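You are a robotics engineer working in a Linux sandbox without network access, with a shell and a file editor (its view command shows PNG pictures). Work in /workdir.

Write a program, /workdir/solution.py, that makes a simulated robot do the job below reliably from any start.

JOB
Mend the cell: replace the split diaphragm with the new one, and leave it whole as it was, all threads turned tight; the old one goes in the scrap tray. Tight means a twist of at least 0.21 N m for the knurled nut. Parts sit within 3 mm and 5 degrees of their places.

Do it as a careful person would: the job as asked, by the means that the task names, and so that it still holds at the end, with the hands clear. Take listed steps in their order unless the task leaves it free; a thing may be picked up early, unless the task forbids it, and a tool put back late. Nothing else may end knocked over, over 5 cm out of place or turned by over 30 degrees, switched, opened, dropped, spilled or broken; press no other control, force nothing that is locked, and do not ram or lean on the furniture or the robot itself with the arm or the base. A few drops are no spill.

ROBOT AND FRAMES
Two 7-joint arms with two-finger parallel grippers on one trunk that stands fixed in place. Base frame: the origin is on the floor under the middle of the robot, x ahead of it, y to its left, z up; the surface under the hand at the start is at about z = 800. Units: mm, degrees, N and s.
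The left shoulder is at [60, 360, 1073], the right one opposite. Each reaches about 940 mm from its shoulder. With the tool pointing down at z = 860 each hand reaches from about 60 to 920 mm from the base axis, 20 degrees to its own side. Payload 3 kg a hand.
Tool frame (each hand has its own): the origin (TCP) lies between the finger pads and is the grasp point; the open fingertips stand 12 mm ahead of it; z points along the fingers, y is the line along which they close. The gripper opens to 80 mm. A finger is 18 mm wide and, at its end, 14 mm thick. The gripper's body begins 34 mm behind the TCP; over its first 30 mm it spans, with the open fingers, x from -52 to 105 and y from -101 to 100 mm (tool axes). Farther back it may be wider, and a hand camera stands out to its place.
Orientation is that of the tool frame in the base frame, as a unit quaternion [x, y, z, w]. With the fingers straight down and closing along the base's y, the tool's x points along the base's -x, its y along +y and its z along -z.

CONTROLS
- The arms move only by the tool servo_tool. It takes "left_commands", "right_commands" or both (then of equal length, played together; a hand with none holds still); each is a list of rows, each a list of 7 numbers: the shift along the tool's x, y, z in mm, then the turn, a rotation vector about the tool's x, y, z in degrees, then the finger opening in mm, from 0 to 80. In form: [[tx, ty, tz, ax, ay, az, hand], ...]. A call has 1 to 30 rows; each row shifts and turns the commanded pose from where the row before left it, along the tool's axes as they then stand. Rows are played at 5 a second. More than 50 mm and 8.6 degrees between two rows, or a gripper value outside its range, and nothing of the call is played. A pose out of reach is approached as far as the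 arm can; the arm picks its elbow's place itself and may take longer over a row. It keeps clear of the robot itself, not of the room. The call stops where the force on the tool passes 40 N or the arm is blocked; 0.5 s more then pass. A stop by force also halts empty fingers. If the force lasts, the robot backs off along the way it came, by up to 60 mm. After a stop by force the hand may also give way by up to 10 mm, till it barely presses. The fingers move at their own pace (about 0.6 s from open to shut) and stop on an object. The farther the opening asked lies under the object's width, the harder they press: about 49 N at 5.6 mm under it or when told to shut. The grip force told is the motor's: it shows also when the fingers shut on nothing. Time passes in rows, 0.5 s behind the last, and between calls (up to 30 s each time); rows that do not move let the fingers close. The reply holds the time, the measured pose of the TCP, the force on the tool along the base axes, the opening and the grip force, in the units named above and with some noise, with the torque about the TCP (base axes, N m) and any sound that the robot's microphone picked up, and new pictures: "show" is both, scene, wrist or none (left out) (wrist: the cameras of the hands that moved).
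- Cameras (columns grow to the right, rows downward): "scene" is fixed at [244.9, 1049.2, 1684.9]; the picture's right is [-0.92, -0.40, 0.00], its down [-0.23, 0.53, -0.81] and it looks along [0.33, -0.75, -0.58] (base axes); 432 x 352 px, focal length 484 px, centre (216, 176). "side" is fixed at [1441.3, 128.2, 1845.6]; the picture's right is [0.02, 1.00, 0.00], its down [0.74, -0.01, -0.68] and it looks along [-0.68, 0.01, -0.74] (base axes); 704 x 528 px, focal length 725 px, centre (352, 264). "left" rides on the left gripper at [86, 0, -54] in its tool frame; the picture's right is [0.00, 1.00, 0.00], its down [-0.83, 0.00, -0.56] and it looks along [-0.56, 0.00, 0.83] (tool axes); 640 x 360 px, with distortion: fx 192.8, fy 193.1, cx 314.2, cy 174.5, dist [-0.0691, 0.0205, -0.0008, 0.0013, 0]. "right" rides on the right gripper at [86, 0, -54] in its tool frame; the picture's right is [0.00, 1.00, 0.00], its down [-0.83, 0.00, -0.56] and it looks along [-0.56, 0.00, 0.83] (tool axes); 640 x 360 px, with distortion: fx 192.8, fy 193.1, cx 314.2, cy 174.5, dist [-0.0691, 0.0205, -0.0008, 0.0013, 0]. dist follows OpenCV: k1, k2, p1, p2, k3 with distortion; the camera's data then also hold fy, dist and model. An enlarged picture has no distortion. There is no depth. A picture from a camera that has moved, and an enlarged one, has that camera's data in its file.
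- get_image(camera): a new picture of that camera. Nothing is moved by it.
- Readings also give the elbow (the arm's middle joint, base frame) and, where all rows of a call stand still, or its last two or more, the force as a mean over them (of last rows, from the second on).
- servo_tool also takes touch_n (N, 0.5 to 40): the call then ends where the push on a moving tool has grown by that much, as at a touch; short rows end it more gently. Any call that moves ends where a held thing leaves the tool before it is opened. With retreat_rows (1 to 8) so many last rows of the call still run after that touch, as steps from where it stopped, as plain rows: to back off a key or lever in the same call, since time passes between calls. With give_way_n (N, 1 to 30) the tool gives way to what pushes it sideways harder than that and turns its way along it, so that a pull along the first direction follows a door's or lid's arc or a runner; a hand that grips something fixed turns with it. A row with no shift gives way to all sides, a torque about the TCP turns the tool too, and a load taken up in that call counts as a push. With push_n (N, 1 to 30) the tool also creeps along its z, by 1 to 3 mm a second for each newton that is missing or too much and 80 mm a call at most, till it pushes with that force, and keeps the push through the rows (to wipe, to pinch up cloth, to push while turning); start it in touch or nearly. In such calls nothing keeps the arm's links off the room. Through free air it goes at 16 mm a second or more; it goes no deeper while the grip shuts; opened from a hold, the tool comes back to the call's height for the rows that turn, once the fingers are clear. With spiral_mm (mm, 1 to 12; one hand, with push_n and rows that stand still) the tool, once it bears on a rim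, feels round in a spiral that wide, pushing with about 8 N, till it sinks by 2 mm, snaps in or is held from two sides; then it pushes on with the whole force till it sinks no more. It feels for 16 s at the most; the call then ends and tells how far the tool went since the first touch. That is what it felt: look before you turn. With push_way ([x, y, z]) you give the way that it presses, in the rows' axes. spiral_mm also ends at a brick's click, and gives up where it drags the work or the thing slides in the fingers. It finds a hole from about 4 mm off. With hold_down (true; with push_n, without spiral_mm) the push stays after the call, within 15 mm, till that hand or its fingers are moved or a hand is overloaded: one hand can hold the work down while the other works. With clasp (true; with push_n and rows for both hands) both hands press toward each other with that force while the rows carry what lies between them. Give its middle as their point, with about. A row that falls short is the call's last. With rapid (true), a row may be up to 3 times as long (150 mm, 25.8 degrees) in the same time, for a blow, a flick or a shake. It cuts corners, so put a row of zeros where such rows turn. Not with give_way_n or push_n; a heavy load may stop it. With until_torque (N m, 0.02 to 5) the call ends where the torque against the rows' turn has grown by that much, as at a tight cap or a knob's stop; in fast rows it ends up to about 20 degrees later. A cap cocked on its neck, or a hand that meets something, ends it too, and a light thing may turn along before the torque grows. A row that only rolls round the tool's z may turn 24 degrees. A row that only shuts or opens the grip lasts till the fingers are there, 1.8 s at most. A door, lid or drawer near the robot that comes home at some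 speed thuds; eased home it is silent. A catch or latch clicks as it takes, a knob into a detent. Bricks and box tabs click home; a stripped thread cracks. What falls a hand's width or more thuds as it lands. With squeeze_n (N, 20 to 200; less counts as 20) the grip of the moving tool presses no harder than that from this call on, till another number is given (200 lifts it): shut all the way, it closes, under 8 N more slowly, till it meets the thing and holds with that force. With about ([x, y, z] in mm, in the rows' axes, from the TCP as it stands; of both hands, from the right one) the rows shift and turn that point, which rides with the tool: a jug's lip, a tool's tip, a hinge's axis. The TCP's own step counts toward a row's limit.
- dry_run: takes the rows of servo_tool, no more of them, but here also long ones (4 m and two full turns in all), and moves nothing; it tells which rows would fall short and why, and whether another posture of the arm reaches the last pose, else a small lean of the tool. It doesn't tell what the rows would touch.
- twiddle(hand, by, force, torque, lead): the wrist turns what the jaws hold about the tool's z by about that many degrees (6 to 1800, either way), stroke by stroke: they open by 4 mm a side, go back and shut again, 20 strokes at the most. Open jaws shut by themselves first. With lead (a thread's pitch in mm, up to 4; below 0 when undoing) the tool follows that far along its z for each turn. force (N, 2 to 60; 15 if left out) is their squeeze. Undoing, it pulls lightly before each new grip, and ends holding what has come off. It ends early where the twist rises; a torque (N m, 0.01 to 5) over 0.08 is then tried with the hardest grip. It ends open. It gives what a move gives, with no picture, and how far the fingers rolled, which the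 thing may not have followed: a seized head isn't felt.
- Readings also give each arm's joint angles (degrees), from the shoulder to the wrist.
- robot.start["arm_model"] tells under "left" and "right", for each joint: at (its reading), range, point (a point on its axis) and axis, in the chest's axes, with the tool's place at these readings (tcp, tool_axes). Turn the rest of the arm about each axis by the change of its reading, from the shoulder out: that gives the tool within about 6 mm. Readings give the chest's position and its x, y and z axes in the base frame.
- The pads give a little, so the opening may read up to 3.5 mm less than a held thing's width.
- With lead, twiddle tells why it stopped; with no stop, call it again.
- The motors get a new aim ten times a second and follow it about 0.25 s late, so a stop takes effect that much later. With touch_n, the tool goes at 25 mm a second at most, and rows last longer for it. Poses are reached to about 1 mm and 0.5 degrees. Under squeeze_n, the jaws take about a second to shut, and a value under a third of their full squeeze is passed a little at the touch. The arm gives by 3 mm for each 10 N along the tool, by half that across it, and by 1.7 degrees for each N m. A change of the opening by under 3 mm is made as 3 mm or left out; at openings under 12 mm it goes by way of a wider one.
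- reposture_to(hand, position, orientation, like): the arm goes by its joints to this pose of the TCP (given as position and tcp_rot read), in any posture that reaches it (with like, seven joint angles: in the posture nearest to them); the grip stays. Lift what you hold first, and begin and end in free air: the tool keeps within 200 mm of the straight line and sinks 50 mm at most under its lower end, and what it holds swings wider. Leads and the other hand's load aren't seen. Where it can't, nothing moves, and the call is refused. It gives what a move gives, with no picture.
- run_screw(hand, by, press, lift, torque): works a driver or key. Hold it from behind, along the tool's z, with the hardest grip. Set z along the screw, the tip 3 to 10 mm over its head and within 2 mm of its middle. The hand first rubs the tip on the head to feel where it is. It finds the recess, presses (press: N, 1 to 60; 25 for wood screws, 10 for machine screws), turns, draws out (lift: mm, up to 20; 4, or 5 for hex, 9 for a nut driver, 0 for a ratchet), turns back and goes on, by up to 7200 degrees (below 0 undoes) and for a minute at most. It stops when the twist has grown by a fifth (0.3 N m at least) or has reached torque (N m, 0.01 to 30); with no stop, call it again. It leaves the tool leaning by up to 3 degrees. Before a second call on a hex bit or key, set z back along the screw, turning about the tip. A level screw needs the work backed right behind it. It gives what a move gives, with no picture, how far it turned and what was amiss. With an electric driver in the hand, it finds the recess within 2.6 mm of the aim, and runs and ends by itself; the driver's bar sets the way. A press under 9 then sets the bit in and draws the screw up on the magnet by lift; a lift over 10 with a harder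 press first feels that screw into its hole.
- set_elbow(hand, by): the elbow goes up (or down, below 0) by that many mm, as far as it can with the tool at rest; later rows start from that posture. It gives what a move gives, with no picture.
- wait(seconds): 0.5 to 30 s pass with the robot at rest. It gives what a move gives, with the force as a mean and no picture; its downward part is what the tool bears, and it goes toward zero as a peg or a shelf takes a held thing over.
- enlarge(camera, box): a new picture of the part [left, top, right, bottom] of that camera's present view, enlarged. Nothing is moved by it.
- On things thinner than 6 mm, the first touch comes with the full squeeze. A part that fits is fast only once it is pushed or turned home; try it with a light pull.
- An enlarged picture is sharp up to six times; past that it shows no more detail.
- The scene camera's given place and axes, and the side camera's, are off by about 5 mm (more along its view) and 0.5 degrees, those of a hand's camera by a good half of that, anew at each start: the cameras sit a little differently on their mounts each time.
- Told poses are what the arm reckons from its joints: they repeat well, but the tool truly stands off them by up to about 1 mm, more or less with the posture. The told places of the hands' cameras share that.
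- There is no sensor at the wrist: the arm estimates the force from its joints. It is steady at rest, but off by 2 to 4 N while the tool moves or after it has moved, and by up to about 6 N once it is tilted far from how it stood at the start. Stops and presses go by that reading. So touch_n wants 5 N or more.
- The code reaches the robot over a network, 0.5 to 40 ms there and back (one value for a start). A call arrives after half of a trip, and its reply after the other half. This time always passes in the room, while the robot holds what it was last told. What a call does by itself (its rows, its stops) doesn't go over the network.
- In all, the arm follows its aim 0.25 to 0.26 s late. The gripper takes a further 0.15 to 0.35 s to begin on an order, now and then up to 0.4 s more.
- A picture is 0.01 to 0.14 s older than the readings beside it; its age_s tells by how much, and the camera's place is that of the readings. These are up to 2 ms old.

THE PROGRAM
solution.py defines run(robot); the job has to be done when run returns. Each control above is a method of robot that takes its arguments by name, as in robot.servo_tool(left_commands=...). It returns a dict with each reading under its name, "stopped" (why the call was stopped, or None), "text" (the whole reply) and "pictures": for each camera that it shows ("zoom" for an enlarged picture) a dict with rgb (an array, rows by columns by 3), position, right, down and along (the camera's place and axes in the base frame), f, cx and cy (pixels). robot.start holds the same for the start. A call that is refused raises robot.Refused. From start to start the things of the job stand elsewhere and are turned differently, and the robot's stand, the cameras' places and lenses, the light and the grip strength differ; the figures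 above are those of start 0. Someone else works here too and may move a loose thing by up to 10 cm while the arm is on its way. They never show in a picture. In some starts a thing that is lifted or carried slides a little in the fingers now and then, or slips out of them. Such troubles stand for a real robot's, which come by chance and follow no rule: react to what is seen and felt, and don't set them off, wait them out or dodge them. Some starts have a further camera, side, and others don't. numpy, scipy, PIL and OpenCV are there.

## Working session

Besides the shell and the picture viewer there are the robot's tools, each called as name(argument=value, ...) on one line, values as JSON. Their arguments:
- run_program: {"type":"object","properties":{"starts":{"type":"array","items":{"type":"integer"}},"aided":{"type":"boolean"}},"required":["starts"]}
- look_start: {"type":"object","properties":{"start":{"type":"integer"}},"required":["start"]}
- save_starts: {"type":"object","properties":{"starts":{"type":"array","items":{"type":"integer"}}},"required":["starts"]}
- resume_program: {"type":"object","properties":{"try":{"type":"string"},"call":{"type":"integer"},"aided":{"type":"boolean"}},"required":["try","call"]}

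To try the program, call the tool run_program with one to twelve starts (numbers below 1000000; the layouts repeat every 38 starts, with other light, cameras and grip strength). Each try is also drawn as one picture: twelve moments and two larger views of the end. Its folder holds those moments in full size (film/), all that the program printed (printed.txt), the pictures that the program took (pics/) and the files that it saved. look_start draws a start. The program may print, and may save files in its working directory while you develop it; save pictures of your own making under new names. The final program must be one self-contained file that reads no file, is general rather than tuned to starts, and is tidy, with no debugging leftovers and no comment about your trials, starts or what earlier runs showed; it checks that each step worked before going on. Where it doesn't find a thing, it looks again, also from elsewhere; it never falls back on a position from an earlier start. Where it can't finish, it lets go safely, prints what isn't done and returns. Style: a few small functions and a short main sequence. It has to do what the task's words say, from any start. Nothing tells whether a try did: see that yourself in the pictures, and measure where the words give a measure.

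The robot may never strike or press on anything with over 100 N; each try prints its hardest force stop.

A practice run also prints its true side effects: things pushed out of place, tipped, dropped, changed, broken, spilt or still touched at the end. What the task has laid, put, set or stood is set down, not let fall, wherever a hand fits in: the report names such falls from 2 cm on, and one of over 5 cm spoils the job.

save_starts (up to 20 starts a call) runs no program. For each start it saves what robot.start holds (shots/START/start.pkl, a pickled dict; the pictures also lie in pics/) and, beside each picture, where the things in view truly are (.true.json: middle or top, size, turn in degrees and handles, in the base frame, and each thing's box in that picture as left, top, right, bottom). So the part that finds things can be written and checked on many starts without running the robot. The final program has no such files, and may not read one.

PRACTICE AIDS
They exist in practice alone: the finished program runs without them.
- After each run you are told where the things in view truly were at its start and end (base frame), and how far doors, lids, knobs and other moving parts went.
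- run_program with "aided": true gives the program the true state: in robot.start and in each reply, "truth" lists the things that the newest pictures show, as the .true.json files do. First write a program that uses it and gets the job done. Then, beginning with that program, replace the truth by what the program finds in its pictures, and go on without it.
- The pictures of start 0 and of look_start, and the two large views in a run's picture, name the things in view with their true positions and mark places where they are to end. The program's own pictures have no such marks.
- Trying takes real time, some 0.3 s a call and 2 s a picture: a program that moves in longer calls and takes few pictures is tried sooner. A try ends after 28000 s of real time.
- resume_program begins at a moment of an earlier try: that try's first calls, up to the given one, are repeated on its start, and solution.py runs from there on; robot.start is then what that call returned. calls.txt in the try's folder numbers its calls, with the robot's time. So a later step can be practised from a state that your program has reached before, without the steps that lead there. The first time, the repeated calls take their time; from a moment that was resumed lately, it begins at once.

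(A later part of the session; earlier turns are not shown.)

```bash
cd /workdir && cat src/a_base.py && cat src/b_vision.py
```

```text
"""Mends the bursting cell: opens it, scraps the split diaphragm, fits the new one and screws it up tight.

Units are mm, degrees and N. A pose is (x, y, z, roll, pitch, yaw) of a frame whose z points up: a part's frame
lies in the middle of its top, a hand's frame at the TCP, with the hand's camera on its -x side.
"""
from dataclasses import dataclass
from functools import cached_property, partial

import cv2
import numpy as np
from scipy.optimize import least_squares
from scipy.spatial.transform import Rotation

TABLE, PLATE, BODY, BOSS, STUD_TIP = 800, 808, 845, 855, 877.5
DIAPHRAGM_SEAT, FLANGE_SEAT, NUT_SEAT, NUT_LOOSE = 858, 879, 886, 894
TRAY_FLOOR, TRAY_RIM, TRAY_SIZE = 803, 830, (110, 130)
LEAFLET_WIDTH, LEAFLET_HEIGHT, LEAFLET_DEPTH = 420, 265, 147
STUD_CIRCLE, PITCH, THREAD = 54, 1.25, 2200
OVERHEAD, HOVER, FINGERTIP = 1100, 35, 12
TIGHT = 0.3
SLIGHT_LEANS = (0, 6, -6, 12, -12)
LEANS = SLIGHT_LEANS + (20, -20, -30, -40)
DOWN = Rotation.from_euler('y', 180, degrees=True)

# Colours as bounds on log(red / green), log(green / blue) and log(brightness), each taken against the table's grey.
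ORANGE = (0.15, 0.18, -1.5), (0.8, 1.2, 1.0)
RED = (0.3, -0.25, -1.8), (3.0, 0.22, 1.0)
BRASS = (-0.08, 0.08, -1.8), (0.4, 2.0, 1.5)
BROWN = (0.14, 0.08, -2.0), (0.6, 0.7, 1.0)
BLACK = (-0.2, -0.25, -3.0), (0.12, 0.2, -0.25)
STEEL = (-0.15, -0.2, -2.0), (0.15, 0.15, 1.5)


class Setback(Exception):
    """A step went wrong in a way that another try may mend."""


@dataclass(eq=False)
class Part:
    name: str
    arcs: tuple          # round edges in view: radius, depth under the top, middle (0 faces the camera) and span
    width: float         # between the fingers
    height: float
    radius: float        # of the room that it takes up
    squeeze: float
    colour: tuple
    ears: bool = False   # it has three ears with holes for the studs
    pose: np.ndarray = None
    lost: bool = False

    @property
    def rims(self):
        return [radius for radius, depth, _, _ in self.arcs if depth == 0]


def make_nut():
    return Part('nut', ((4.25, 0, 0, 360), (13.6, 0, 0, 360), (8.55, 20, 0, 120)), 27.5, 20, 14, 40, BRASS)


def make_flange():
    return Part('flange', ((17.3, 0, 0, 360), (23.5, 0, 0, 360)), 48, 21, 68, 45, STEEL, ears=True)


def make_diaphragm(name, colour):
    return Part(name, ((26.2, 0, 180, 180), (27, 11, 0, 160)), 54, 11, 27, 25, colour)


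# Geometry

def attitude(pose):
    return Rotation.from_euler('xyz', pose[..., 3:], degrees=True)


def placed(points, pose):
    """Points given in the frame of a pose, in the base frame."""
    return points @ attitude(pose).as_matrix().T + pose[:3]


def relative(pose, frame):
    """A pose as it stands in the frame of another."""
    back = attitude(frame).inv()
    return np.r_[back.apply(pose[:3] - frame[:3]), (back * attitude(pose)).as_euler('xyz', degrees=True)]


def level_pose(point, height, yaw=0):
    return np.array([point[0], point[1], height, 0, 0, yaw], float)


def raised(pose, by):
    return pose + [0, 0, by, 0, 0, 0]


def wrap(angle, period=360):
    return (angle + period / 2) % period - period / 2


def heading(angle):
    angle = np.radians(angle)
    return np.stack([np.cos(angle), np.sin(angle), np.zeros_like(angle)], -1)


def apart(first, second):
    return np.linalg.norm(first[..., :2] - second[..., :2], axis=-1)


def three_around(pose):
    return pose[:3] + STUD_CIRCLE * heading(pose[5] + np.array([0, 120, 240]))


def ring(radius, centre=(0, 0, 0), middle=0, span=360):
    """Points of a level arc, each paired with a close neighbour that gives the arc's direction there."""
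    count = int(np.sqrt(radius) * span / 25)
    angles = middle + span * ((np.arange(count) + 0.5) / count - 0.5)
    return np.asarray(centre) + radius * heading(angles[:, None] + [0, 0.1])


def outline(part, facing=0):
    """The round edges of a part, in its frame, that a camera lying in the direction `facing` sees."""
    edges = [ring(radius, (0, 0, -depth), facing + middle, span) for radius, depth, middle, span in part.arcs]
    if part.ears:
        for angle in (0, 120, 240):
            ear = STUD_CIRCLE * heading(angle) - [0, 0, 13]
            edges += [ring(4.7, ear), ring(13.6, ear, angle, 200)]
    return np.vstack(edges)


def sheet(corner, along, across, step):
    """A grid of points over a parallelogram."""
    first, second = (np.linspace(0, np.array(side), int(np.linalg.norm(side) / step) + 2) for side in (along, across))
    return (corner + first[:, None] + second).reshape(-1, 3)


def border(length, width):
    """Points along the edge of a level rectangle about the origin."""
    corners = np.array([[1, 1, 0], [-1, 1, 0], [-1, -1, 0], [1, -1, 0], [1, 1, 0]]) * [length / 2, width / 2, 0]
    return np.linspace(corners[:-1], corners[1:], 24).reshape(-1, 3)


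def nominal_grip(lean, depth=9):
    """Pose of the hand in a part's frame when the fingertips reach `depth` down its sides."""
    sine, cosine = np.sin(np.radians(lean)), np.cos(np.radians(lean))
    return np.array([-FINGERTIP * sine, 0, FINGERTIP * cosine + 9 * abs(sine) - depth, 0, -lean, 0])


def hand_poses(top, grip, yaws):
    """Poses of a hand that has this grip on a level part at `top`, with the part turned to each of the yaws."""
    yaws = np.asarray(yaws, float)
    poses = np.tile(grip, (len(yaws), 1))
    poses[:, :3] = top[:3] + grip[0] * heading(yaws) + grip[1] * heading(yaws + 90) + [0, 0, grip[2]]
    poses[:, 5] += yaws
    return poses


def clearance(poses, points, gap, load=None):
    """For each pose, the distance (40 at most) from the points to the hand, opened by `gap`, and to its load."""
    boxes = [[(-9, gap / 2, -FINGERTIP), (9, gap / 2 + 14, 6)],
             [(-10, gap / 2, 6), (10, gap / 2 + 21, 17)],
             [(-11, gap / 2, 17), (11, gap / 2 + 26, 34)],
             [(-32, 0, 34), (32, 104, 100)],
             [(30, 0, 50), (52, 20, 90)],
             [(-117, 0, 43), (-30, 24, 100)],
             [(-60, 0, 100), (60, 60, 320)]]
    if load:
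        boxes.append([(-load.radius, 0, -load.height - 6), (load.radius, load.radius, 0)])
    low, high = np.array(boxes, float).transpose(1, 0, 2)[:, :, None]
    result = []
    for pose, axes in zip(poses, attitude(poses).as_matrix()):
        local = (points - pose[:3]) @ axes
        local = local[np.abs(local[:, :2]).max(1) < 160]
        local[:, 1] = np.abs(local[:, 1])
        result.append(np.linalg.norm(np.maximum(np.maximum(low - local, local - high), 0), axis=2).min(initial=40))
    return np.array(result)


# Vision

class View:
    """A picture of a hand's camera. `mount` corrects the told camera pose: three turns and three shifts."""

    def __init__(self, picture, mount, grey=None):
        self.picture, self.mount, self.grey = picture, mount, grey
        self.axes = np.array([picture['right'], picture['down'], picture['along']], float)
        self.eye = picture['position'] + mount[3:] @ self.axes

    @cached_property
    def rgb(self):
        return np.asarray(self.picture['rgb'], np.float32)

    @cached_property
    def smooth(self):
        return cv2.GaussianBlur(self.rgb, (0, 0), 1)

    def project(self, points, mount=None):
        lens, mount = self.picture, self.mount if mount is None else mount
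        local = (points - lens['position']) @ self.axes.T - mount[3:]
        local = local @ Rotation.from_rotvec(mount[:3], degrees=True).as_matrix()
        x, y = np.moveaxis(np.clip(local[..., :2] / np.maximum(local[..., 2:], 1e-3), -3, 3), -1, 0)
        if 'dist' in lens:
            k1, k2, p1, p2, k3 = lens['dist']
            r2 = x * x + y * y
            k = 1 + r2 * (k1 + r2 * (k2 + r2 * k3))
            x, y = x * k + 2 * p1 * x * y + p2 * (r2 + 2 * x * x), y * k + p1 * (r2 + 2 * y * y) + 2 * p2 * x * y
        return np.stack([lens['f'] * x + lens['cx'], lens.get('fy', lens['f']) * y + lens['cy']], -1) - 0.5

    def sample(self, points):
        """The colours seen at a grid of points; NaN outside the picture."""
        return pixels_at(self.rgb, self.project(points))

    def shows(self, colour, points):
        level = np.log(self.sample(points) + 8) - np.log(self.grey + 8)
        tint = np.stack([level[..., 0] - level[..., 1], level[..., 1] - level[..., 2], level.mean(-1)], -1)
        return ((tint > colour[0]) & (tint < colour[1])).all(-1).astype(np.float32)

    def nearest_edges(self, edges, reach, mount):
        """For each point of an outline: the edge in the picture within `reach` mm, its normal and a weight."""
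        pixels, neighbours = np.moveaxis(self.project(edges, mount), 1, 0)
        normals = (neighbours - pixels)[:, ::-1] * [1, -1]
        normals /= np.linalg.norm(normals, axis=1, keepdims=True) + 1e-12
        span = max(2, reach * self.picture['f'] / np.linalg.norm(edges[:, 0] - self.eye, axis=1).mean())
        steps = np.arange(-int(2 * span) - 2, int(2 * span) + 3) / 2
        across = pixels_at(self.smooth, pixels[:, None] + steps[:, None] * normals[:, None], cv2.INTER_CUBIC)
        slope = np.linalg.norm(across[:, 2:] - across[:, :-2], axis=2) / (20 + across.mean((1, 2)))[:, None]
        slope = np.nan_to_num(slope)
        before, here, after = slope[:, :-2], slope[:, 1:-1], slope[:, 2:]
        merit = (here >= before) * (here > after) * here * np.exp(-(steps[2:-2] / span) ** 2)
        best = np.arange(len(edges)), merit.argmax(1)
        offsets = (steps[2:-2] + 0.25 * (before - after) / np.minimum(before - 2 * here + after, -1e-9))[best]
        found = merit[best] > 0.02
        return pixels + np.where(found, offsets, 0)[:, None] * normals, normals, found * np.minimum(1, here[best] / 0.15)


def pixels_at(image, places, interpolation=cv2.INTER_LINEAR):
    return cv2.remap(image, places.astype(np.float32), None, interpolation, borderValue=(np.nan,) * 3)


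def grid(centre, half, step):
    """A level square of points; its rows run along x and its columns along y."""
    offsets = step * np.arange(-int(half / step), int(half / step) + 1)
    return centre[:3] + np.stack(np.meshgrid(offsets, offsets, [0.0], indexing='ij'), -1)[:, :, 0]


def rim_score(view, points, radii):
    """How well round edges of these radii fit about each point of a grid, from -1 to 1."""
    step = points[1, 0, 0] - points[0, 0, 0]
    along_x, along_y = np.gradient(cv2.GaussianBlur(np.log(view.sample(points) + 20), (0, 0), 1), axis=(0, 1))
    field = np.nan_to_num(((along_x + 1j * along_y) ** 2).sum(2))
    field /= np.abs(field) + 0.002
    offsets = grid(np.zeros(3), max(radii) / step + 4, 1) @ [1, 1j, 0]
    bands = [np.exp(-(np.abs(offsets) - radius / step) ** 2) for radius in radii]
    kernel = np.mean([band / band.sum() for band in bands], 0) * np.exp(2j * np.angle(offsets))
    return cv2.filter2D(field.real, -1, kernel.real) + cv2.filter2D(field.imag, -1, kernel.imag)


def band_mean(mask, points, inner, outer):
    """The mean of a mask between two radii about each point of a grid."""
    step = points[1, 0, 0] - points[0, 0, 0]
    distance = np.linalg.norm(grid(np.zeros(3), outer, step), axis=2)
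    band = ((distance >= inner) & (distance <= outer)).astype(np.float32)
    return cv2.filter2D(mask, -1, band / band.sum())


def peaks(points, score, count, spacing):
    """The points of a grid with the highest scores, at least `spacing` from each other."""
    score, found = score.copy(), []
    for _ in range(count):
        found.append(points[np.unravel_index(score.argmax(), score.shape)])
        score[apart(points, found[-1]) < spacing] = -np.inf
    return found


def best_triangle(points, score, yaws):
    """The pose at which three peaks of the score stand around it as the studs do, and their mean score."""
    step = points[1, 0, 0] - points[0, 0, 0]
    score = cv2.dilate(score, np.ones((2 * int(2.5 / step) + 1,) * 2))
    totals = []
    for yaw in yaws:
        shifts = np.round(three_around(level_pose((0, 0), 0, yaw))[:, :2] / step).astype(int)
        totals.append(np.mean([np.roll(score, -shift, (0, 1)) for shift in shifts], 0))
    turn, row, column = np.unravel_index(np.argmax(totals), np.shape(totals))
    return level_pose(points[row, column], points[0, 0, 2], yaws[turn]), totals[turn][row, column]


def fit(views, model, guess, leeway, reaches=(2.5, 1.5, 1, 0.6, 0.4, 0.4)):
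    """Draws a model onto the edges in the views; gives its values and the share of its outline that was found.

    model(values) gives the outline and the camera's mount; `leeway` is how far each value is likely to be off.
    """
    values, stiffness = np.array(guess, float), 1 / np.square(leeway)
    for reach in reaches:
        edges, mount = model(values)
        matches = [view.nearest_edges(edges, reach, mount) for view in views]
        targets, normals, strength = (np.concatenate(column) for column in zip(*matches))

        def misses(trial):
            edges, mount = model(trial)
            return ((np.concatenate([view.project(edges[:, 0], mount) for view in views]) - targets) * normals).sum(1)

        miss, change = misses(values), np.zeros(len(values))
        slopes = np.stack([(misses(values + 0.01 * unit) - miss) / 0.01 for unit in np.eye(len(values))], 1)
        for scale in np.maximum(0.5, 2 * reach * 0.8 ** np.arange(12)):
            weighted = slopes.T * strength / (1 + ((miss + slopes @ change) / scale) ** 2) ** 2
            change = np.linalg.solve(weighted @ slopes + np.diag(stiffness),
                                     -weighted @ miss - (values - guess) * stiffness)
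        values += change
    return values, np.mean((np.abs(miss + slopes @ change) < 1) & (strength > 0))


def ear_yaw(view, top, near):
    """The flange's yaw, by its three holes: of the three that look alike, the one closest to `near`."""
    points = grid(top - [0, 0, 13], 75, 0.5)
    score = cv2.dilate(rim_score(view, points, (4.7, 13.6)), np.ones((5, 5)))
    yaws = near + np.arange(-60, 60)
    holes = np.round(STUD_CIRCLE * heading(yaws[:, None] + [0, 120, 240]) / 0.5).astype(int) + len(points) // 2
    return yaws[score[holes[..., 0], holes[..., 1]].sum(1).argmax()]


def sight(view, part, near, half, heights=(0,), tilt=1):
    """The pose of a part that lies within `half` of `near`, or None if the view doesn't show it there."""
    results = []
    for height in heights:
        points = grid(raised(near, height), half + part.rims[-1] + 3, 0.4)
        score = np.where(apart(points, near) < half, rim_score(view, points, part.rims), -1)
        for top in peaks(points, score, 3, 3):
            yaw = ear_yaw(view, top, near[5]) if part.ears else near[5]
            edges = outline(part, np.degrees(np.arctan2(*(view.eye - top)[1::-1])) - yaw)
            results.append(fit([view], lambda pose: (placed(edges, pose), view.mount),
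                               level_pose(top, top[2], yaw), (3, 3, 2, tilt, tilt, 3 if part.ears else 0.01)))
    pose, share = max(results, key=lambda result: result[1])
    coloured = len(part.rims) > 1 or view.shows(part.colour, placed(ring(0.7 * part.radius), pose)).mean() > 0.5
    return pose if share > 0.5 and coloured else None


def likely_places(view, part, centre, allowed):
    """The three places on the table that look most like the part in a wide view."""
    points = grid(level_pose(centre, TABLE + part.height), 450, 1.5)
    colour = band_mean(view.shows(part.colour, points), points, 0, part.rims[-1])
    score = np.maximum(rim_score(view, points, part.rims), 0) * (0.2 + colour) * allowed(points)
    return [level_pose(top, top[2]) for top in peaks(points, score, 3, 40)]


def sight_nuts(view, near):
    """The pose of the cell by its three nuts, their tops and how well they show."""
    points = grid(level_pose(near, NUT_SEAT), 110, 0.5)
    score = rim_score(view, points, make_nut().rims)
    cell, merit = best_triangle(points, score, near[5] + np.arange(-60, 60, 3))
    tops = [peaks(points, np.where(apart(points, top) < 8, score, -1), 1, 1)[0] for top in three_around(cell)]
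    return cell, np.array(tops), merit


def sight_cell(view, centre):
    """The rough pose of the cell: of the orange patches as large as its plate, the one that shows three nuts."""
    points = grid(level_pose(centre, PLATE), 450, 3)
    orange = view.shows(ORANGE, points)
    score = band_mean(orange, points, 60, 95) - band_mean(orange, points, 125, 150)
    cell, _, merit = max((sight_nuts(view, level_pose(point, NUT_SEAT)) for point in peaks(points, score, 5, 100)),
                         key=lambda result: result[2])
    return cell if merit > 0.45 else None


def calibrate(views, cell, cell_leeway):
    """The camera's mount and the cell's pose that together explain the nuts in all views."""
    guess, leeway = np.r_[np.zeros(6), cell[[0, 1, 5]]], np.r_[[0.5] * 3, [4] * 3, [cell_leeway] * 3]
    seen = np.array([view.project(sight_nuts(view, cell)[1]) for view in views])
    rims = np.vstack([ring(radius) for radius in make_nut().rims])

    def tops(values):
        return three_around(level_pose(values[6:], NUT_SEAT, values[8]))

    def misses(values):
        pixels = np.array([view.project(tops(values), values[:6]) for view in views])
        return np.r_[(pixels - seen).ravel(), (values - guess) / leeway]

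    rough = least_squares(misses, guess, loss='soft_l1').x
    values, share = fit(views, lambda values: (np.vstack([rims + top for top in tops(values)]), values[:6]),
                        rough, leeway, (1, 0.6, 0.4, 0.4))
    if share < 0.5:
        raise Setback('the nuts do not show clearly')
    return values[:6], level_pose(values[6:], NUT_SEAT, values[8])


def sight_tray(view, centre):
    """The pose of the scrap tray's rim: the red patch of its size that shows at both its rim's and its foot's height."""
    points = grid(level_pose(centre, TRAY_RIM), 550, 2)
    red = view.shows(RED, points) * view.shows(RED, points - [0, 0, TRAY_RIM - TABLE - 2])
    red = cv2.morphologyEx(red.astype(np.uint8), cv2.MORPH_CLOSE, np.ones((5, 5)))
    for contour in cv2.findContours(red, cv2.RETR_EXTERNAL, cv2.CHAIN_APPROX_NONE)[0]:
        middle, sides, yaw = cv2.minAreaRect(points[contour[:, 0, 1], contour[:, 0, 0], :2].astype(np.float32))
        if np.abs(np.sort(sides) - TRAY_SIZE).max() < 14:
            return level_pose(middle, TRAY_RIM, yaw + 90 * (sides[0] > sides[1]))
    return None


def sight_leaflet(view, cell):
    """The pose of the middle of the leaflet's lower edge, which shows as a long dark line behind the cell."""
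    back, sideways = np.arange(80, 320, 2.0), np.arange(-450, 451, 3.0)
    results = []
    for yaw in np.arange(-35, 36):
        points = level_pose(cell, TABLE + 1)[:3] + back[:, None, None] * heading(yaw) + sideways[:, None] * heading(yaw + 90)
        light = np.log(view.sample(points).mean(2) + 8)
        line = np.clip(np.nan_to_num(np.minimum(light[:-8], light[8:]) - light[4:-4]), 0, 0.3)
        score = cv2.blur(line, (LEAFLET_WIDTH // 3, 1), borderType=cv2.BORDER_CONSTANT)
        results.append((score.max(), level_pose(peaks(points[4:-4], score, 1, 1)[0], TABLE, yaw)))
    return max(results, key=lambda result: result[0])[1]
```

```bash
cd /workdir && cat src/c_arm.py && cat src/z_dbg.py && cat mk.sh
```

```text
# The arms

class Arm:
    """One arm with its gripper and camera. `aim` is the pose that it was last told to take."""

    def __init__(self, robot, side):
        start, picture = robot.start, robot.start['pictures'][side]
        self.robot, self.side, self.reading = robot, side, start
        self.shoulder = start['chest position'] + np.dot(start['arm_model'][side]['point'][0], start['chest axes'])
        self.home = level_pose(self.shoulder * [1, 1.4, 1] + [320, 0, 0], OVERHEAD + 30)
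        self.level = 0.0   # how much higher the arm reads the cell than the heights above have it
        self.aim, self.gap = self.pose(), 80.0
        self.load = self.grip = None
        self.mount, self.grey = np.zeros(6), np.median(picture['rgb'][:150, 160:480], (0, 1))
        axes = attitude(self.aim).as_matrix()
        self.camera = View({**picture, 'position': (picture['position'] - self.aim[:3]) @ axes,
                            **{name: picture[name] @ axes for name in ('right', 'down', 'along')}}, self.mount)

    def read(self, name):
        return self.reading[f'{self.side}_{name}']

    def pose(self):
        position = np.array(self.read('position')) - [0, 0, self.level]
        roll, pitch, yaw = (Rotation.from_quat(self.read('tcp_rot')) * DOWN.inv()).as_euler('xyz', degrees=True)
        unwound = self.bearing(position) + self.read('joint angles')[6]
        return np.r_[position, roll, pitch, unwound + wrap(yaw - unwound)]

    def bearing(self, point):
        return np.degrees(np.arctan2(point[1] - self.shoulder[1], point[0] - self.shoulder[0]))

    def yaws(self, point):
        """The yaws that the wrist allows over a point."""
        return self.bearing(point) + np.arange(-186, 91, 6)

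    def overreach(self, poses):
        """How far each pose lies beyond the arm's reach."""
        x, y, z = np.einsum('ni,nij->jn', self.shoulder - poses[:, :3], attitude(poses).as_matrix())
        return np.hypot(np.hypot(x, y) - 88, z - 207) - 711

    def within_reach(self, pose):
        """The pose, drawn in towards the shoulder as far as need be."""
        poses = pose - np.arange(0, 500, 2)[:, None] * np.r_[heading(self.bearing(pose)), 0, 0, 0]
        return poses[np.argmax(self.overreach(poses) < 0)]

    def play(self, rows, **options):
        self.reading = self.robot.servo_tool(**{f'{self.side}_commands': np.asarray(rows, float).tolist()}, **options)

    def follow(self, path, **options):
        """Goes through the poses of a path; False if the touch or the twist asked for in the options ended it early."""
        poses = np.vstack([self.aim, path])
        tool = attitude(poses) * DOWN
        rows = np.c_[tool[:-1].inv().apply(np.diff(poses[:, :3], axis=0)),
                     (tool[:-1].inv() * tool[1:]).as_rotvec(degrees=True), np.full(len(path), self.gap)]
        rapid = np.any((np.linalg.norm(rows[:, 3:6], axis=1) > 8.5) & (np.abs(rows[:, [0, 1, 3, 4]]).max(1) > 1e-6))
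        self.aim = poses[-1]
        for first in range(0, len(rows), 30):
            self.play(rows[first:first + 30], rapid=bool(rapid), **options)
            if self.reading['stopped']:
                line = np.linspace(poses[:-1], poses[1:], 50).reshape(-1, 6)
                self.aim = line[np.linalg.norm(line - self.pose(), axis=1).argmin()]
                break
        self.check_load()
        if self.reading['stopped'] and not options:
            raise Setback(f'the {self.side} arm was stopped on its way')
        return not self.reading['stopped']

    def move(self, *corners, step=40, **options):
        """Goes in straight lines through the corners, with a short halt at each."""
        path = [self.aim]
        for corner in corners:
            change = np.abs(corner - path[-1])
            count = int(max(np.linalg.norm(change[:3]) / step, change[3:5].sum() / 5, change[5] / 18)) + 1
            path += [*np.linspace(path[-1], corner, count + 1)[1:], corner]
        return self.follow(path[1:], **options)

    def swing(self, top, grip, yaw, step=24, **options):
        """Turns about the upright through `top`, till the hand has this grip on a part that lies there at `yaw`."""
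        begin = self.aim[5] - grip[5]
        path = hand_poses(top, grip, np.linspace(begin, yaw, int(abs(yaw - begin) / step) + 2))
        path[:, 2] = np.linspace(self.aim[2], path[-1, 2], len(path))
        return self.follow(path[1:], **options)

    def lower(self, pose, entry=0):
        """Comes down gently to `entry` over a pose, trimming its aim as it goes; False if it touched on the way."""
        for height in (entry + 12, entry + 4, entry):
            if not self.move(raised(pose, height), step=5, touch_n=8):
                return False
            if height > entry:
                self.aim[:3] = self.pose()[:3]
        return True

    def press(self, pose, force):
        """Goes down to a pose and beyond, till it pushes with `force`; gives how far over the pose it then is."""
        self.move(raised(pose, -4 - 0.3 * force), step=2, touch_n=force)
        return self.pose()[2] - pose[2]

    def set_fingers(self, gap, **options):
        self.gap = gap
        self.play([[0, 0, 0, 0, 0, 0, gap]], **options)

    def take(self, part, squeeze):
        self.set_fingers(0, squeeze_n=squeeze)
        if abs(self.read('opening') - part.width) > 4:
            part.lost = True
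            self.set_fingers(part.width + 14)
            raise Setback(f'the fingers missed the {part.name}')
        self.load = part

    def release(self):
        part, self.load = self.load, None
        self.set_fingers(part.width + 9)

    def check_load(self):
        if self.load and self.read('opening') < self.load.width - 8:
            part, self.load = self.load, None
            part.pose, part.lost = level_pose(self.pose(), TABLE + part.height), True
            raise Setback(f'the {part.name} slipped out of the fingers')

    def look(self, near=None, radius=0):
        """The view of the hand's camera: all of it, or enlarged to what lies within `radius` of a pose."""
        if near is None:
            picture = self.robot.get_image(camera=self.side)['pictures'][self.side]
        else:
            hand = self.pose()
            points = np.vstack([ring(radius, near[:3] - [0, 0, depth])[:, 0] for depth in (-5, 25)])
            pixels = self.camera.project((points - hand[:3]) @ attitude(hand).as_matrix(), self.mount)
            size = np.array(self.camera.picture['rgb'].shape[1::-1])
            half = size / 2 * np.clip((np.ptp(pixels, axis=0) / size).max(), 1 / 6, 0.8)
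            middle = np.clip((pixels.min(0) + pixels.max(0)) / 2, half, size - half)
            box = [int(edge) for edge in (*(middle - half), *(middle + half))]
            picture = self.robot.enlarge(camera=self.side, box=box)['pictures']['zoom']
        return View({**picture, 'position': picture['position'] - np.array([0, 0, self.level])}, self.mount, self.grey)


# ---- development only ----
import pickle as _pk, time as _tm, traceback as _tb
np.set_printoptions(suppress=True, precision=2, linewidth=250)
_LOG = open('log.txt', 'w'); _V = []; _S = {}
def _log(*a):
    print('%6.1f' % _S.get('t', 0), *a, file=_LOG, flush=True)
class _Robot:
    def __init__(s, r): s.r = r; s.start = r.start; s.Refused = r.Refused; s.n = 0
    def __getattr__(s, name):
        def call(**k):
            s.n += 1
            try: r = getattr(s.r, name)(**k)
            except s.Refused as e:
                _log('REFUSED', name, k, e); raise
            _S['t'] = r.get('time_s', _S.get('t', 0)); _S['n'] = s.n
            if name == 'servo_tool':
                h = 'left' if 'left_commands' in k else 'right'
                ex = [l for l in r['text'].split('\n') if not l.startswith(('left_', 'right_', 'chest', 'time_s', 'left joints', 'right joints'))]
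                _log('  #%d' % s.n, h[0], len(k[h + '_commands']), {a: b for a, b in k.items() if 'commands' not in a and b}, 'p', r[h + '_position'], 'F', r[h + '_contact_force'], 'T', r[h + '_ft_torque'], 'o', r[h + '_opening'], r[h + '_gripper_force'], 'j', np.round(r[h + '_joint angles']).astype(int).tolist(), (r['stopped'] or '')[:90], [e[:200] for e in ex if e[:40] != (r['stopped'] or '')[:40]] or '')
            else: _S['truth'] = r.get('truth')
            return r
        return call
_look, _sight, _fit, _run, _plan, _cal = Arm.look, sight, fit, run, plan, calibrate
def _look2(s, near=None, radius=0):
    v = _look(s, near, radius); v.n = _S['n']
    _V.append(dict(n=_S['n'], side=s.side, pic={k: x for k, x in v.picture.items() if k != 'rgb'}, jpg=cv2.imencode('.png', np.asarray(v.picture['rgb']))[1], mount=s.mount.copy(), grey=s.grey, near=near, truth=_S.get('truth'), hand=s.pose(), load=s.load and s.load.name, sights=[]))
    return v
Arm.look = _look2
def fit(*a, **k):
    r = _fit(*a, **k); _S.setdefault('fits', []).append(r); return r
def sight(view, part, near, *a, **k):
    _S['fits'] = []; r = _sight(view, part, near, *a, **k)
    best = max(_S['fits'], key=lambda f: f[1])
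    tr = [(t['name'][:9], t['centre'], t['tilt']) for t in _S.get('truth') or [] if 'centre' in t and np.hypot(*(np.array(t['centre'][:2]) - near[:2])) < 20 and part.name.split()[-1] in t['name']]
    _log('SIGHT #%d' % view.n, part.name, 'near', near[[0, 1, 2, 5]], '->', 'OK' if r is not None else 'NONE', best[0], 'q %.2f' % best[1], tr)
    _V[-1]['sights'].append((part.name, near, a, k, r, best))
    return r
def calibrate(*a):
    r = _cal(*a); _log('CAL', r, 'q %.2f' % _S['fits'][-1][1]); return r
def plan(bench):
    _S['bench'] = bench
    for name, step in _plan(bench):
        _log('=====', name, 'call', _S.get('n'))
        def logged(step=step):
            try: return step()
            except Setback as e:
                _log('SETBACK', e); raise
        yield name, logged
        if 'tray' in name: _log('tray', bench.tray, 'leaflet', bench.leaflet, 'new', bench.new.pose, 'level', bench.left.level)
        _pk.dump(dict(cell=bench.cell, tray=bench.tray, leaflet=bench.leaflet, level=bench.left.level, mounts=[a.mount for a in bench.arms], poses=[p.pose for p in bench.parts]), open('state_%d.pkl' % _S['n'], 'wb'))
def run(robot):
    try: _run(_Robot(robot))
    except Exception: print(_tb.format_exc()); _log(_tb.format_exc())
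    finally: _pk.dump(_V, open('views.pkl', 'wb'))
#!/bin/bash
# ./mk.sh        -> final file;  ./mk.sh dbg [extra.py] -> with logging
cd /workdir
cat src/a_base.py src/b_vision.py src/c_arm.py src/d_job.py > solution.py
[ "$1" = dbg ] && cat src/z_dbg.py $2 >> solution.py
python3 -m py_compile solution.py && wc -l solution.py
```

```bash
cd /workdir && cat src/d_job.py
```

```text
# The job

class Bench:
    """What is known of the things on the table, and the ways to handle them."""

    def __init__(self, robot):
        self.arms = self.left, self.right = Arm(robot, 'left'), Arm(robot, 'right')
        self.nuts, self.flange = [make_nut() for _ in range(3)], make_flange()
        self.old, self.new = make_diaphragm('split diaphragm', BROWN), make_diaphragm('new diaphragm', BLACK)
        self.parts = [*self.nuts, self.flange, self.old, self.new]
        self.cell = self.tray = self.leaflet = None
        self.clutter = []

    # Finding things

    def lookouts(self, arm, centre):
        """Takes the hand high over a place and then over its surroundings, halting at each."""
        for offset in ((-100, 0), (-220, -80), (20, -120), (20, 160), (-140, -280), (-220, 240), (110, 0)):
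            self.travel(arm, arm.within_reach(level_pose(centre[:2] + offset, OVERHEAD)))
            yield arm.look()

    def find_cell(self):
        """Finds the cell and, by its nuts, how the left camera sits and how high the cell stands."""
        arm, centre = self.left, np.array([700.0, 120.0])
        cell = first_found('cell', (sight_cell(view, centre) for view in self.lookouts(arm, centre)))
        views = []
        for height, twist in ((OVERHEAD, 0), (960, 75), (960, -45), (960, -165)):
            self.travel(arm, arm.within_reach(level_pose(cell[:2] - (20, 0), height, arm.bearing(cell) + twist)))
            views.append(arm.look(cell, 80))
        arm.mount, cell = calibrate(views, cell, 9)
        nut = level_pose(min(three_around(cell), key=lambda top: top[0]), NUT_SEAT + FINGERTIP)
        arm.set_fingers(0)
        self.travel(arm, raised(nut, HOVER))
        level = arm.press(nut, 6) if arm.lower(nut, 8) else np.inf
        arm.move(raised(nut, HOVER))
        if abs(level) > 5:
            raise Setback('no nut is felt where one was seen')
        views = [View({**view.picture, 'position': view.picture['position'] - [0, 0, level]}, arm.mount) for view in views]
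        arm.mount, self.cell = calibrate(views, cell, 9)
        self.left.level = self.right.level = self.left.level + level
        for nut, top in zip(self.nuts, three_around(self.cell)):
            nut.pose = level_pose(top, NUT_SEAT)
        self.flange.pose, self.old.pose = self.seat(FLANGE_SEAT), self.seat(DIAPHRAGM_SEAT)

    def find_surroundings(self):
        """Finds the leaflet, the tray and the new diaphragm, and how the right camera sits."""
        self.left.set_fingers(80)
        self.leaflet = sight_leaflet(next(self.lookouts(self.left, self.cell)), self.cell)
        self.find_tray(self.left, self.lookouts(self.left, self.cell))
        self.search(self.new)
        views = []
        for height in (1040, 960):
            self.travel(self.right, self.vantage(self.right, self.cell, height))
            views.append(self.right.look(self.cell, 80))
        self.right.mount, _ = calibrate(views, self.cell, 0.05)

    def find_tray(self, arm, views):
        self.tray = first_found('scrap tray', (sight_tray(view, self.cell) for view in views))

    def tray_views(self, arm):
        """Views of the tray: from close over where it was, then from all around."""
        self.travel(arm, self.vantage(arm, self.tray, 990))
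        yield arm.look()
        yield from self.lookouts(arm, self.tray)

    def search(self, part):
        """Looks for a part all over the table."""
        others = [other.pose for other in self.parts if other is not part and other.pose is not None and not other.lost]

        def allowed(points):
            behind = (points - self.leaflet[:3]) @ heading(self.leaflet[5] + np.array([0, 90])).T
            free = ((behind[..., 0] < 0) | (np.abs(behind[..., 1]) > LEAFLET_WIDTH / 2)) & (points[..., 0] < 980)
            return free & (apart(points, self.cell) > 70) & np.all([apart(points, pose) > 20 for pose in others], 0)

        def sightings():
            centre = self.cell if part.pose is None else part.pose
            for view in self.lookouts(self.left, centre):
                for near in likely_places(view, part, centre, allowed):
                    yield sight(self.left.look(near, part.radius + 15), part, near, 15)

        self.left.set_fingers(80)
        part.pose, part.lost = first_found(part.name, sightings()), False

    def confirm(self, arm, part):
        """Measures a part where it is thought to lie."""
        pose = sight(arm.look(part.pose, part.radius + 15), part, part.pose, 15)
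        if pose is None:
            part.lost = True
            raise Setback(f'the {part.name} is not where it was expected')
        part.pose = pose

    # Planning

    def seat(self, height):
        return level_pose(self.cell, height, self.cell[5])

    def leaflet_points(self):
        face = sheet([0, -LEAFLET_WIDTH / 2, 0], [0, LEAFLET_WIDTH, 0], [LEAFLET_DEPTH, 0, LEAFLET_HEIGHT], 12)
        return placed(face, self.leaflet)

    def obstacles(self, but=None):
        """Points on all that the hand has to keep clear of."""
        points = [np.empty((0, 3)), *self.clutter]
        if self.cell is not None:
            studs = three_around(self.seat(0))
            rings = [ring(67, self.seat(BODY)[:3]), ring(23, self.seat(BOSS)[:3])]
            rings += [ring(radius, stud + [0, 0, top]) for stud in studs for radius, top in ((9, 858), (4, STUD_TIP))]
            fitting = sheet([-8, -102, 833], [16, 0, 0], [0, 35, 0], 8)
            points += [np.vstack(rings)[:, 0], placed(fitting, self.seat(0)), placed(border(170, 178), self.seat(PLATE))]
        if self.leaflet is not None:
            points.append(self.leaflet_points())
        if self.tray is not None:
            points += [placed(border(*np.subtract(TRAY_SIZE, wall)), self.tray) for wall in (0, 8)]
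        for part in self.parts:
            if part is not but and part.pose is not None and not part.lost and not self.holder(part):
                points.append(placed(np.vstack([outline(part), ring(part.width / 2)])[:, 0], part.pose))
        return np.vstack(points)

    def holder(self, part):
        return next((arm for arm in self.arms if arm.load is part), None)

    def rate(self, arm, part, top, grip, yaws=None):
        """The part's yaw at `top` that suits the hand best with this grip, and its cost: infinite if none will do."""
        allowed = arm.yaws(top) - grip[5]
        yaws = allowed if yaws is None else np.array([yaw for yaw in yaws if allowed[0] - 8 < yaw < allowed[-1] + 8])
        poses = hand_poses(top, grip, yaws)
        room, overreach = clearance(poses, self.obstacles(but=part), part.width + 11), arm.overreach(poses)
        cost = np.abs(poses[:, 5] - arm.bearing(top)) / 30 + 60 / np.clip(room, 1, 20) + (overreach > -8)
        cost[(room < 3) | (overreach > 0)] = np.inf
        return yaws[cost.argmin()], cost.min()

    def suits(self, *arguments):
        return np.isfinite(self.rate(*arguments)[1])

    def choose_grip(self, part, tops, arms, leans):
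        """The arm and the grip that best suit the part at all of the tops, or None."""
        choices = [(arm, nominal_grip(lean)) for arm in arms for lean in leans]
        costs = [abs(grip[4]) / 2 + sum(self.rate(arm, part, top, grip)[1] for top in tops) for arm, grip in choices]
        return choices[np.argmin(costs)] if np.isfinite(min(costs)) else None

    def vantage(self, arm, target, height):
        """The pose at this height, in reach and clear, that is closest to standing just short of a target."""
        yaw = arm.bearing(target)
        poses = level_pose(target, height, yaw) - np.arange(20, 500, 10)[:, None] * np.r_[heading(yaw), 0, 0, 0]
        return poses[np.argmax((arm.overreach(poses) < 0) & (clearance(poses, self.obstacles(), 80) > 25))]

    def free_spot(self, part, near):
        """The free place on the table that is closest to `near`."""
        points = grid(level_pose(near, TABLE + part.height), 240, 15).reshape(-1, 3)
        taken = self.obstacles(but=part)
        room = np.array([apart(taken, point).min() for point in points]) - part.radius
        spot = points[(apart(points, np.asarray(near)) + 50 * np.maximum(45 - room, 0)).argmin()]
        return level_pose(spot, spot[2])

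    def stroke(self, stud):
        """The grip on a nut, and the first and last yaw of the longest turn that the left hand can give it."""
        for lean in (0, 5, 8, 12, 16):
            grip, yaws = nominal_grip(lean, 5.4), self.left.yaws(stud)
            poses = hand_poses(stud, grip, yaws)
            yaws = yaws[(self.left.overreach(poses) < 0) & (clearance(poses, self.leaflet_points(), 40) > 6)]
            longest = max(np.split(yaws, np.flatnonzero(np.diff(yaws) > 7) + 1), key=len)
            if len(longest) > 17:
                return grip, longest[0], longest[-1]
        raise Setback('there is no room to turn a nut')

    # Moving things

    def travel(self, arm, goal):
        """Sends the other arm home, and this one to a pose, as low as it safely can go."""
        for mover, end in [(other, other.home) for other in self.arms if other is not arm] + [(arm, goal)]:
            if np.allclose(mover.aim, end):
                continue
            mover.aim = mover.pose()
            path, obstacles = np.linspace(mover.aim, end, 25), self.obstacles()
            for height in (880, 930, 980, OVERHEAD):
                path[:, 2] = max(height, mover.aim[2], end[2])
                if clearance(path, obstacles, mover.gap, mover.load).min() > 12:
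                    break
            mover.move(mover.within_reach(path[0]), mover.within_reach(path[-1]), end)

    def pick(self, part, arm, grip):
        yaw, _ = self.rate(arm, part, part.pose, grip)
        expected = part.pose
        self.travel(arm, raised(hand_poses(expected, grip, [yaw])[0], 60))
        arm.set_fingers(part.width + 14)
        self.confirm(arm, part)
        if apart(part.pose, expected) > 5:
            raise Setback(f'the {part.name} has moved')
        if not arm.lower(hand_poses(part.pose, grip, [yaw])[0]):
            raise Setback(f'something is in the way of the {part.name}')
        arm.take(part, part.squeeze)
        arm.grip = relative(arm.pose(), level_pose(part.pose, part.pose[2], part.pose[5] if part.ears else yaw))
        if not arm.move(raised(arm.aim, HOVER), step=5, touch_n=32):
            arm.release()
            raise Setback(f'the {part.name} does not come free')

    def fetch(self, part, top, arms, leans=SLIGHT_LEANS):
        """Gets a part into one of the arms, held so as to suit `top`; by way of the table if no grip suits both ends."""
        for _ in range(5):
            arm = self.holder(part)
            if part.lost:
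                self.search(part)
            elif arm is None:
                choice = (self.choose_grip(part, [part.pose, top], arms, leans)
                          or self.choose_grip(part, [part.pose], self.arms, LEANS))
                if choice is None:
                    part.lost = True
                    raise Setback(f'no hand gets at the {part.name}')
                self.pick(part, *choice)
            elif arm in arms and abs(arm.grip[4]) < max(np.abs(leans)) + 6 and self.suits(arm, part, top, arm.grip):
                return arm
            else:
                self.set_down(arm, self.free_spot(part, (500, 0)))
        raise Setback(f'no grip on the {part.name} suits its place')

    def hover(self, arm, top, yaws=None):
        """Carries the arm's load over `top` and measures its grip anew; gives the load's yaw and whether it was seen."""
        part = arm.load
        yaw, cost = self.rate(arm, part, top, arm.grip, yaws)
        if np.isinf(cost):
            raise Setback(f'the {part.name} cannot be brought to its place in this grip')
        self.travel(arm, raised(hand_poses(top, arm.grip, [yaw])[0], HOVER))
        near = level_pose(top, top[2] + HOVER, yaw)
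        pose = sight(arm.look(near, part.radius + 6), part, near, 10, heights=(0, -3, -6), tilt=6)
        if pose is not None:
            arm.grip = relative(arm.pose(), pose)
        return yaw, pose is not None

    def let_go(self, arm, pose):
        """Opens the fingers, backs away and checks that the part stays."""
        part = arm.load
        arm.release()
        part.pose = pose
        arm.move(raised(arm.aim, 60), step=20)
        self.confirm(arm, part)

    def set_down(self, arm, top):
        """Sets the arm's load down on a flat place."""
        yaw, _ = self.hover(arm, top)
        pose = hand_poses(top, arm.grip, [yaw])[0]
        height = arm.press(pose, 6) if arm.move(raised(pose, 8), step=5, touch_n=6) else arm.pose()[2] - pose[2]
        if height > 10:
            self.clutter.append(ring(arm.load.radius, top[:3])[:, 0])
            raise Setback(f'something lies where the {arm.load.name} was to go')
        self.let_go(arm, level_pose(top, top[2], yaw))

    def insert(self, arm, top, entry, yaws=None):
        """Lowers the arm's load onto a seat that it first meets `entry` over `top`; gives its yaw there."""
        part = arm.load
        yaw, seen = self.hover(arm, top, yaws)
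        if not seen or not self.suits(arm, part, top, arm.grip, [yaw]):
            self.set_down(arm, self.parking(part))
            raise Setback(f'the {part.name} sat badly in the fingers')
        pose = hand_poses(top, arm.grip, [yaw])[0]
        if arm.lower(pose, entry + 2) and any(arm.press(pose, force) < 1.3 for force in (8, 25)):
            return yaw
        arm.move(raised(pose, HOVER), step=5, touch_n=32)
        raise Setback(f'the {part.name} does not go home')

    # The steps

    def parking(self, part):
        return self.free_spot(part, self.cell[:2] + (-150, 140))

    def lay_aside(self, part):
        spot = self.parking(part)
        self.set_down(self.fetch(part, spot, [self.left]), spot)

    def scrap(self):
        """Lays the split diaphragm in the scrap tray."""
        def floor():
            return level_pose(self.tray, TRAY_FLOOR + self.old.height)

        arm = self.fetch(self.old, floor(), self.arms, SLIGHT_LEANS + (20, -20))
        self.find_tray(arm, self.tray_views(arm))
        self.set_down(arm, floor())
        self.find_tray(arm, self.tray_views(arm))
        if apart(self.old.pose, self.tray) > 35:
            raise Setback('the split diaphragm lies outside the tray')

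    def fit(self, part, height, entry):
        """Puts the new diaphragm or the flange on the cell."""
        seat = self.seat(height)
        arm = self.fetch(part, seat, [self.left])
        yaw = self.insert(arm, seat, entry, seat[5] + np.arange(-480, 481, 120) if part.ears else None)
        self.let_go(arm, level_pose(seat, height, yaw))
        if np.linalg.norm(part.pose[:3] - seat[:3]) > 2.5:
            raise Setback(f'the {part.name} does not sit right')

    def go_to_nut(self, stud, grip, yaw):
        pose = hand_poses(stud, grip, [yaw])[0]
        self.travel(self.left, raised(pose, HOVER))
        self.left.set_fingers(37)
        if not self.left.lower(pose):
            raise Setback('the fingers do not get around the nut')

    def unscrew(self, nut, stud):
        """Turns a nut till a light pull lifts it off its stud."""
        arm, (grip, first, last) = self.left, self.stroke(stud)
        lead = (last - first) * PITCH / 360
        self.go_to_nut(stud, grip, first)
        for _ in range(int(1.5 * THREAD / (last - first))):
            arm.take(nut, 200)
            height = arm.pose()[2]
            arm.swing(raised(stud, lead + 2.5), grip, last)
            if arm.pose()[2] - height > lead + 1.4 and arm.move(raised(arm.aim, 20), step=5, touch_n=10):
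                arm.grip = raised(grip, NUT_SEAT - NUT_LOOSE)
                return
            arm.release()
            arm.swing(stud, grip, first)
        raise Setback('a nut does not come off')

    def screw_on(self, nut, stud):
        """Sets a nut on its stud and turns it down till it bears on the flange."""
        arm, (grip, first, last) = self.left, self.stroke(stud)
        lead, loose = (last - first) * PITCH / 360, level_pose(stud, NUT_LOOSE)
        self.fetch(nut, loose, [arm], [-grip[4]])
        self.insert(arm, loose, 3.5, [last - 3])
        arm.swing(raised(loose, -lead - 1.5), arm.grip, first + 3, step=12)
        for turned in np.arange(last - first, THREAD + 500, last - first):
            arm.release()
            arm.swing(raised(stud, lead), grip, last)
            arm.take(nut, 30)
            if not arm.swing(raised(stud, -1 if turned < 600 else 0), grip, first, until_torque=0.2):
                break
        self.let_go(arm, stud)
        if nut.pose[2] > NUT_SEAT + 1.5:
            raise Setback('a nut has not run down')

    def tighten(self, nut, stud):
        """Turns a nut slowly till it has twice withstood the twist asked for."""
        arm, (grip, first, last) = self.left, self.stroke(stud)
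        begin, withstood = min(last - 6, first + 190), 0
        self.go_to_nut(stud, grip, begin + 6)
        for _ in range(8):
            arm.swing(stud, grip, begin)
            arm.take(nut, 45)
            withstood += not arm.swing(stud, grip, begin - 90, step=3, until_torque=TIGHT)
            arm.release()
            if withstood == 2:
                return
            arm.swing(stud, grip, begin + 6)
        raise Setback('a nut does not come tight')

    def withdraw(self):
        for arm in self.arms:
            self.travel(arm, arm.home)


def first_found(name, sightings):
    pose = next((pose for pose in sightings if pose is not None), None)
    if pose is None:
        raise Setback(f'the {name} is nowhere to be seen')
    return pose


def persist(step, tries=5):
    for left in reversed(range(tries)):
        try:
            return step()
        except Setback as setback:
            if not left:
                raise
            print(f'Trying again: {setback}.')


def plan(bench):
    """The steps of the job, each with its name."""
    yield 'find the cell', bench.find_cell
    yield 'find the tray and the new diaphragm', bench.find_surroundings
    fasteners = [(nut, nut.pose) for nut in bench.nuts]
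    for nut, stud in fasteners:
        yield 'undo a nut', partial(bench.unscrew, nut, stud)
        yield 'lay the nut aside', partial(bench.lay_aside, nut)
    yield 'lift the flange off', partial(bench.lay_aside, bench.flange)
    yield 'scrap the split diaphragm', bench.scrap
    yield 'fit the new diaphragm', partial(bench.fit, bench.new, DIAPHRAGM_SEAT, BOSS + 11 - DIAPHRAGM_SEAT)
    yield 'fit the flange', partial(bench.fit, bench.flange, FLANGE_SEAT, STUD_TIP + 21 - FLANGE_SEAT)
    for nut, stud in fasteners:
        yield 'screw a nut on', partial(bench.screw_on, nut, stud)
    for nut, stud in fasteners:
        yield 'tighten a nut', partial(bench.tighten, nut, stud)


def run(robot):
    bench = Bench(robot)
    for name, step in plan(bench):
        try:
            persist(step)
        except (Setback, robot.Refused) as trouble:
            print(f'Not done: {name}, and all steps after it ({trouble}).')
            break
    else:
        print('The cell is mended.')
    bench.withdraw()
```

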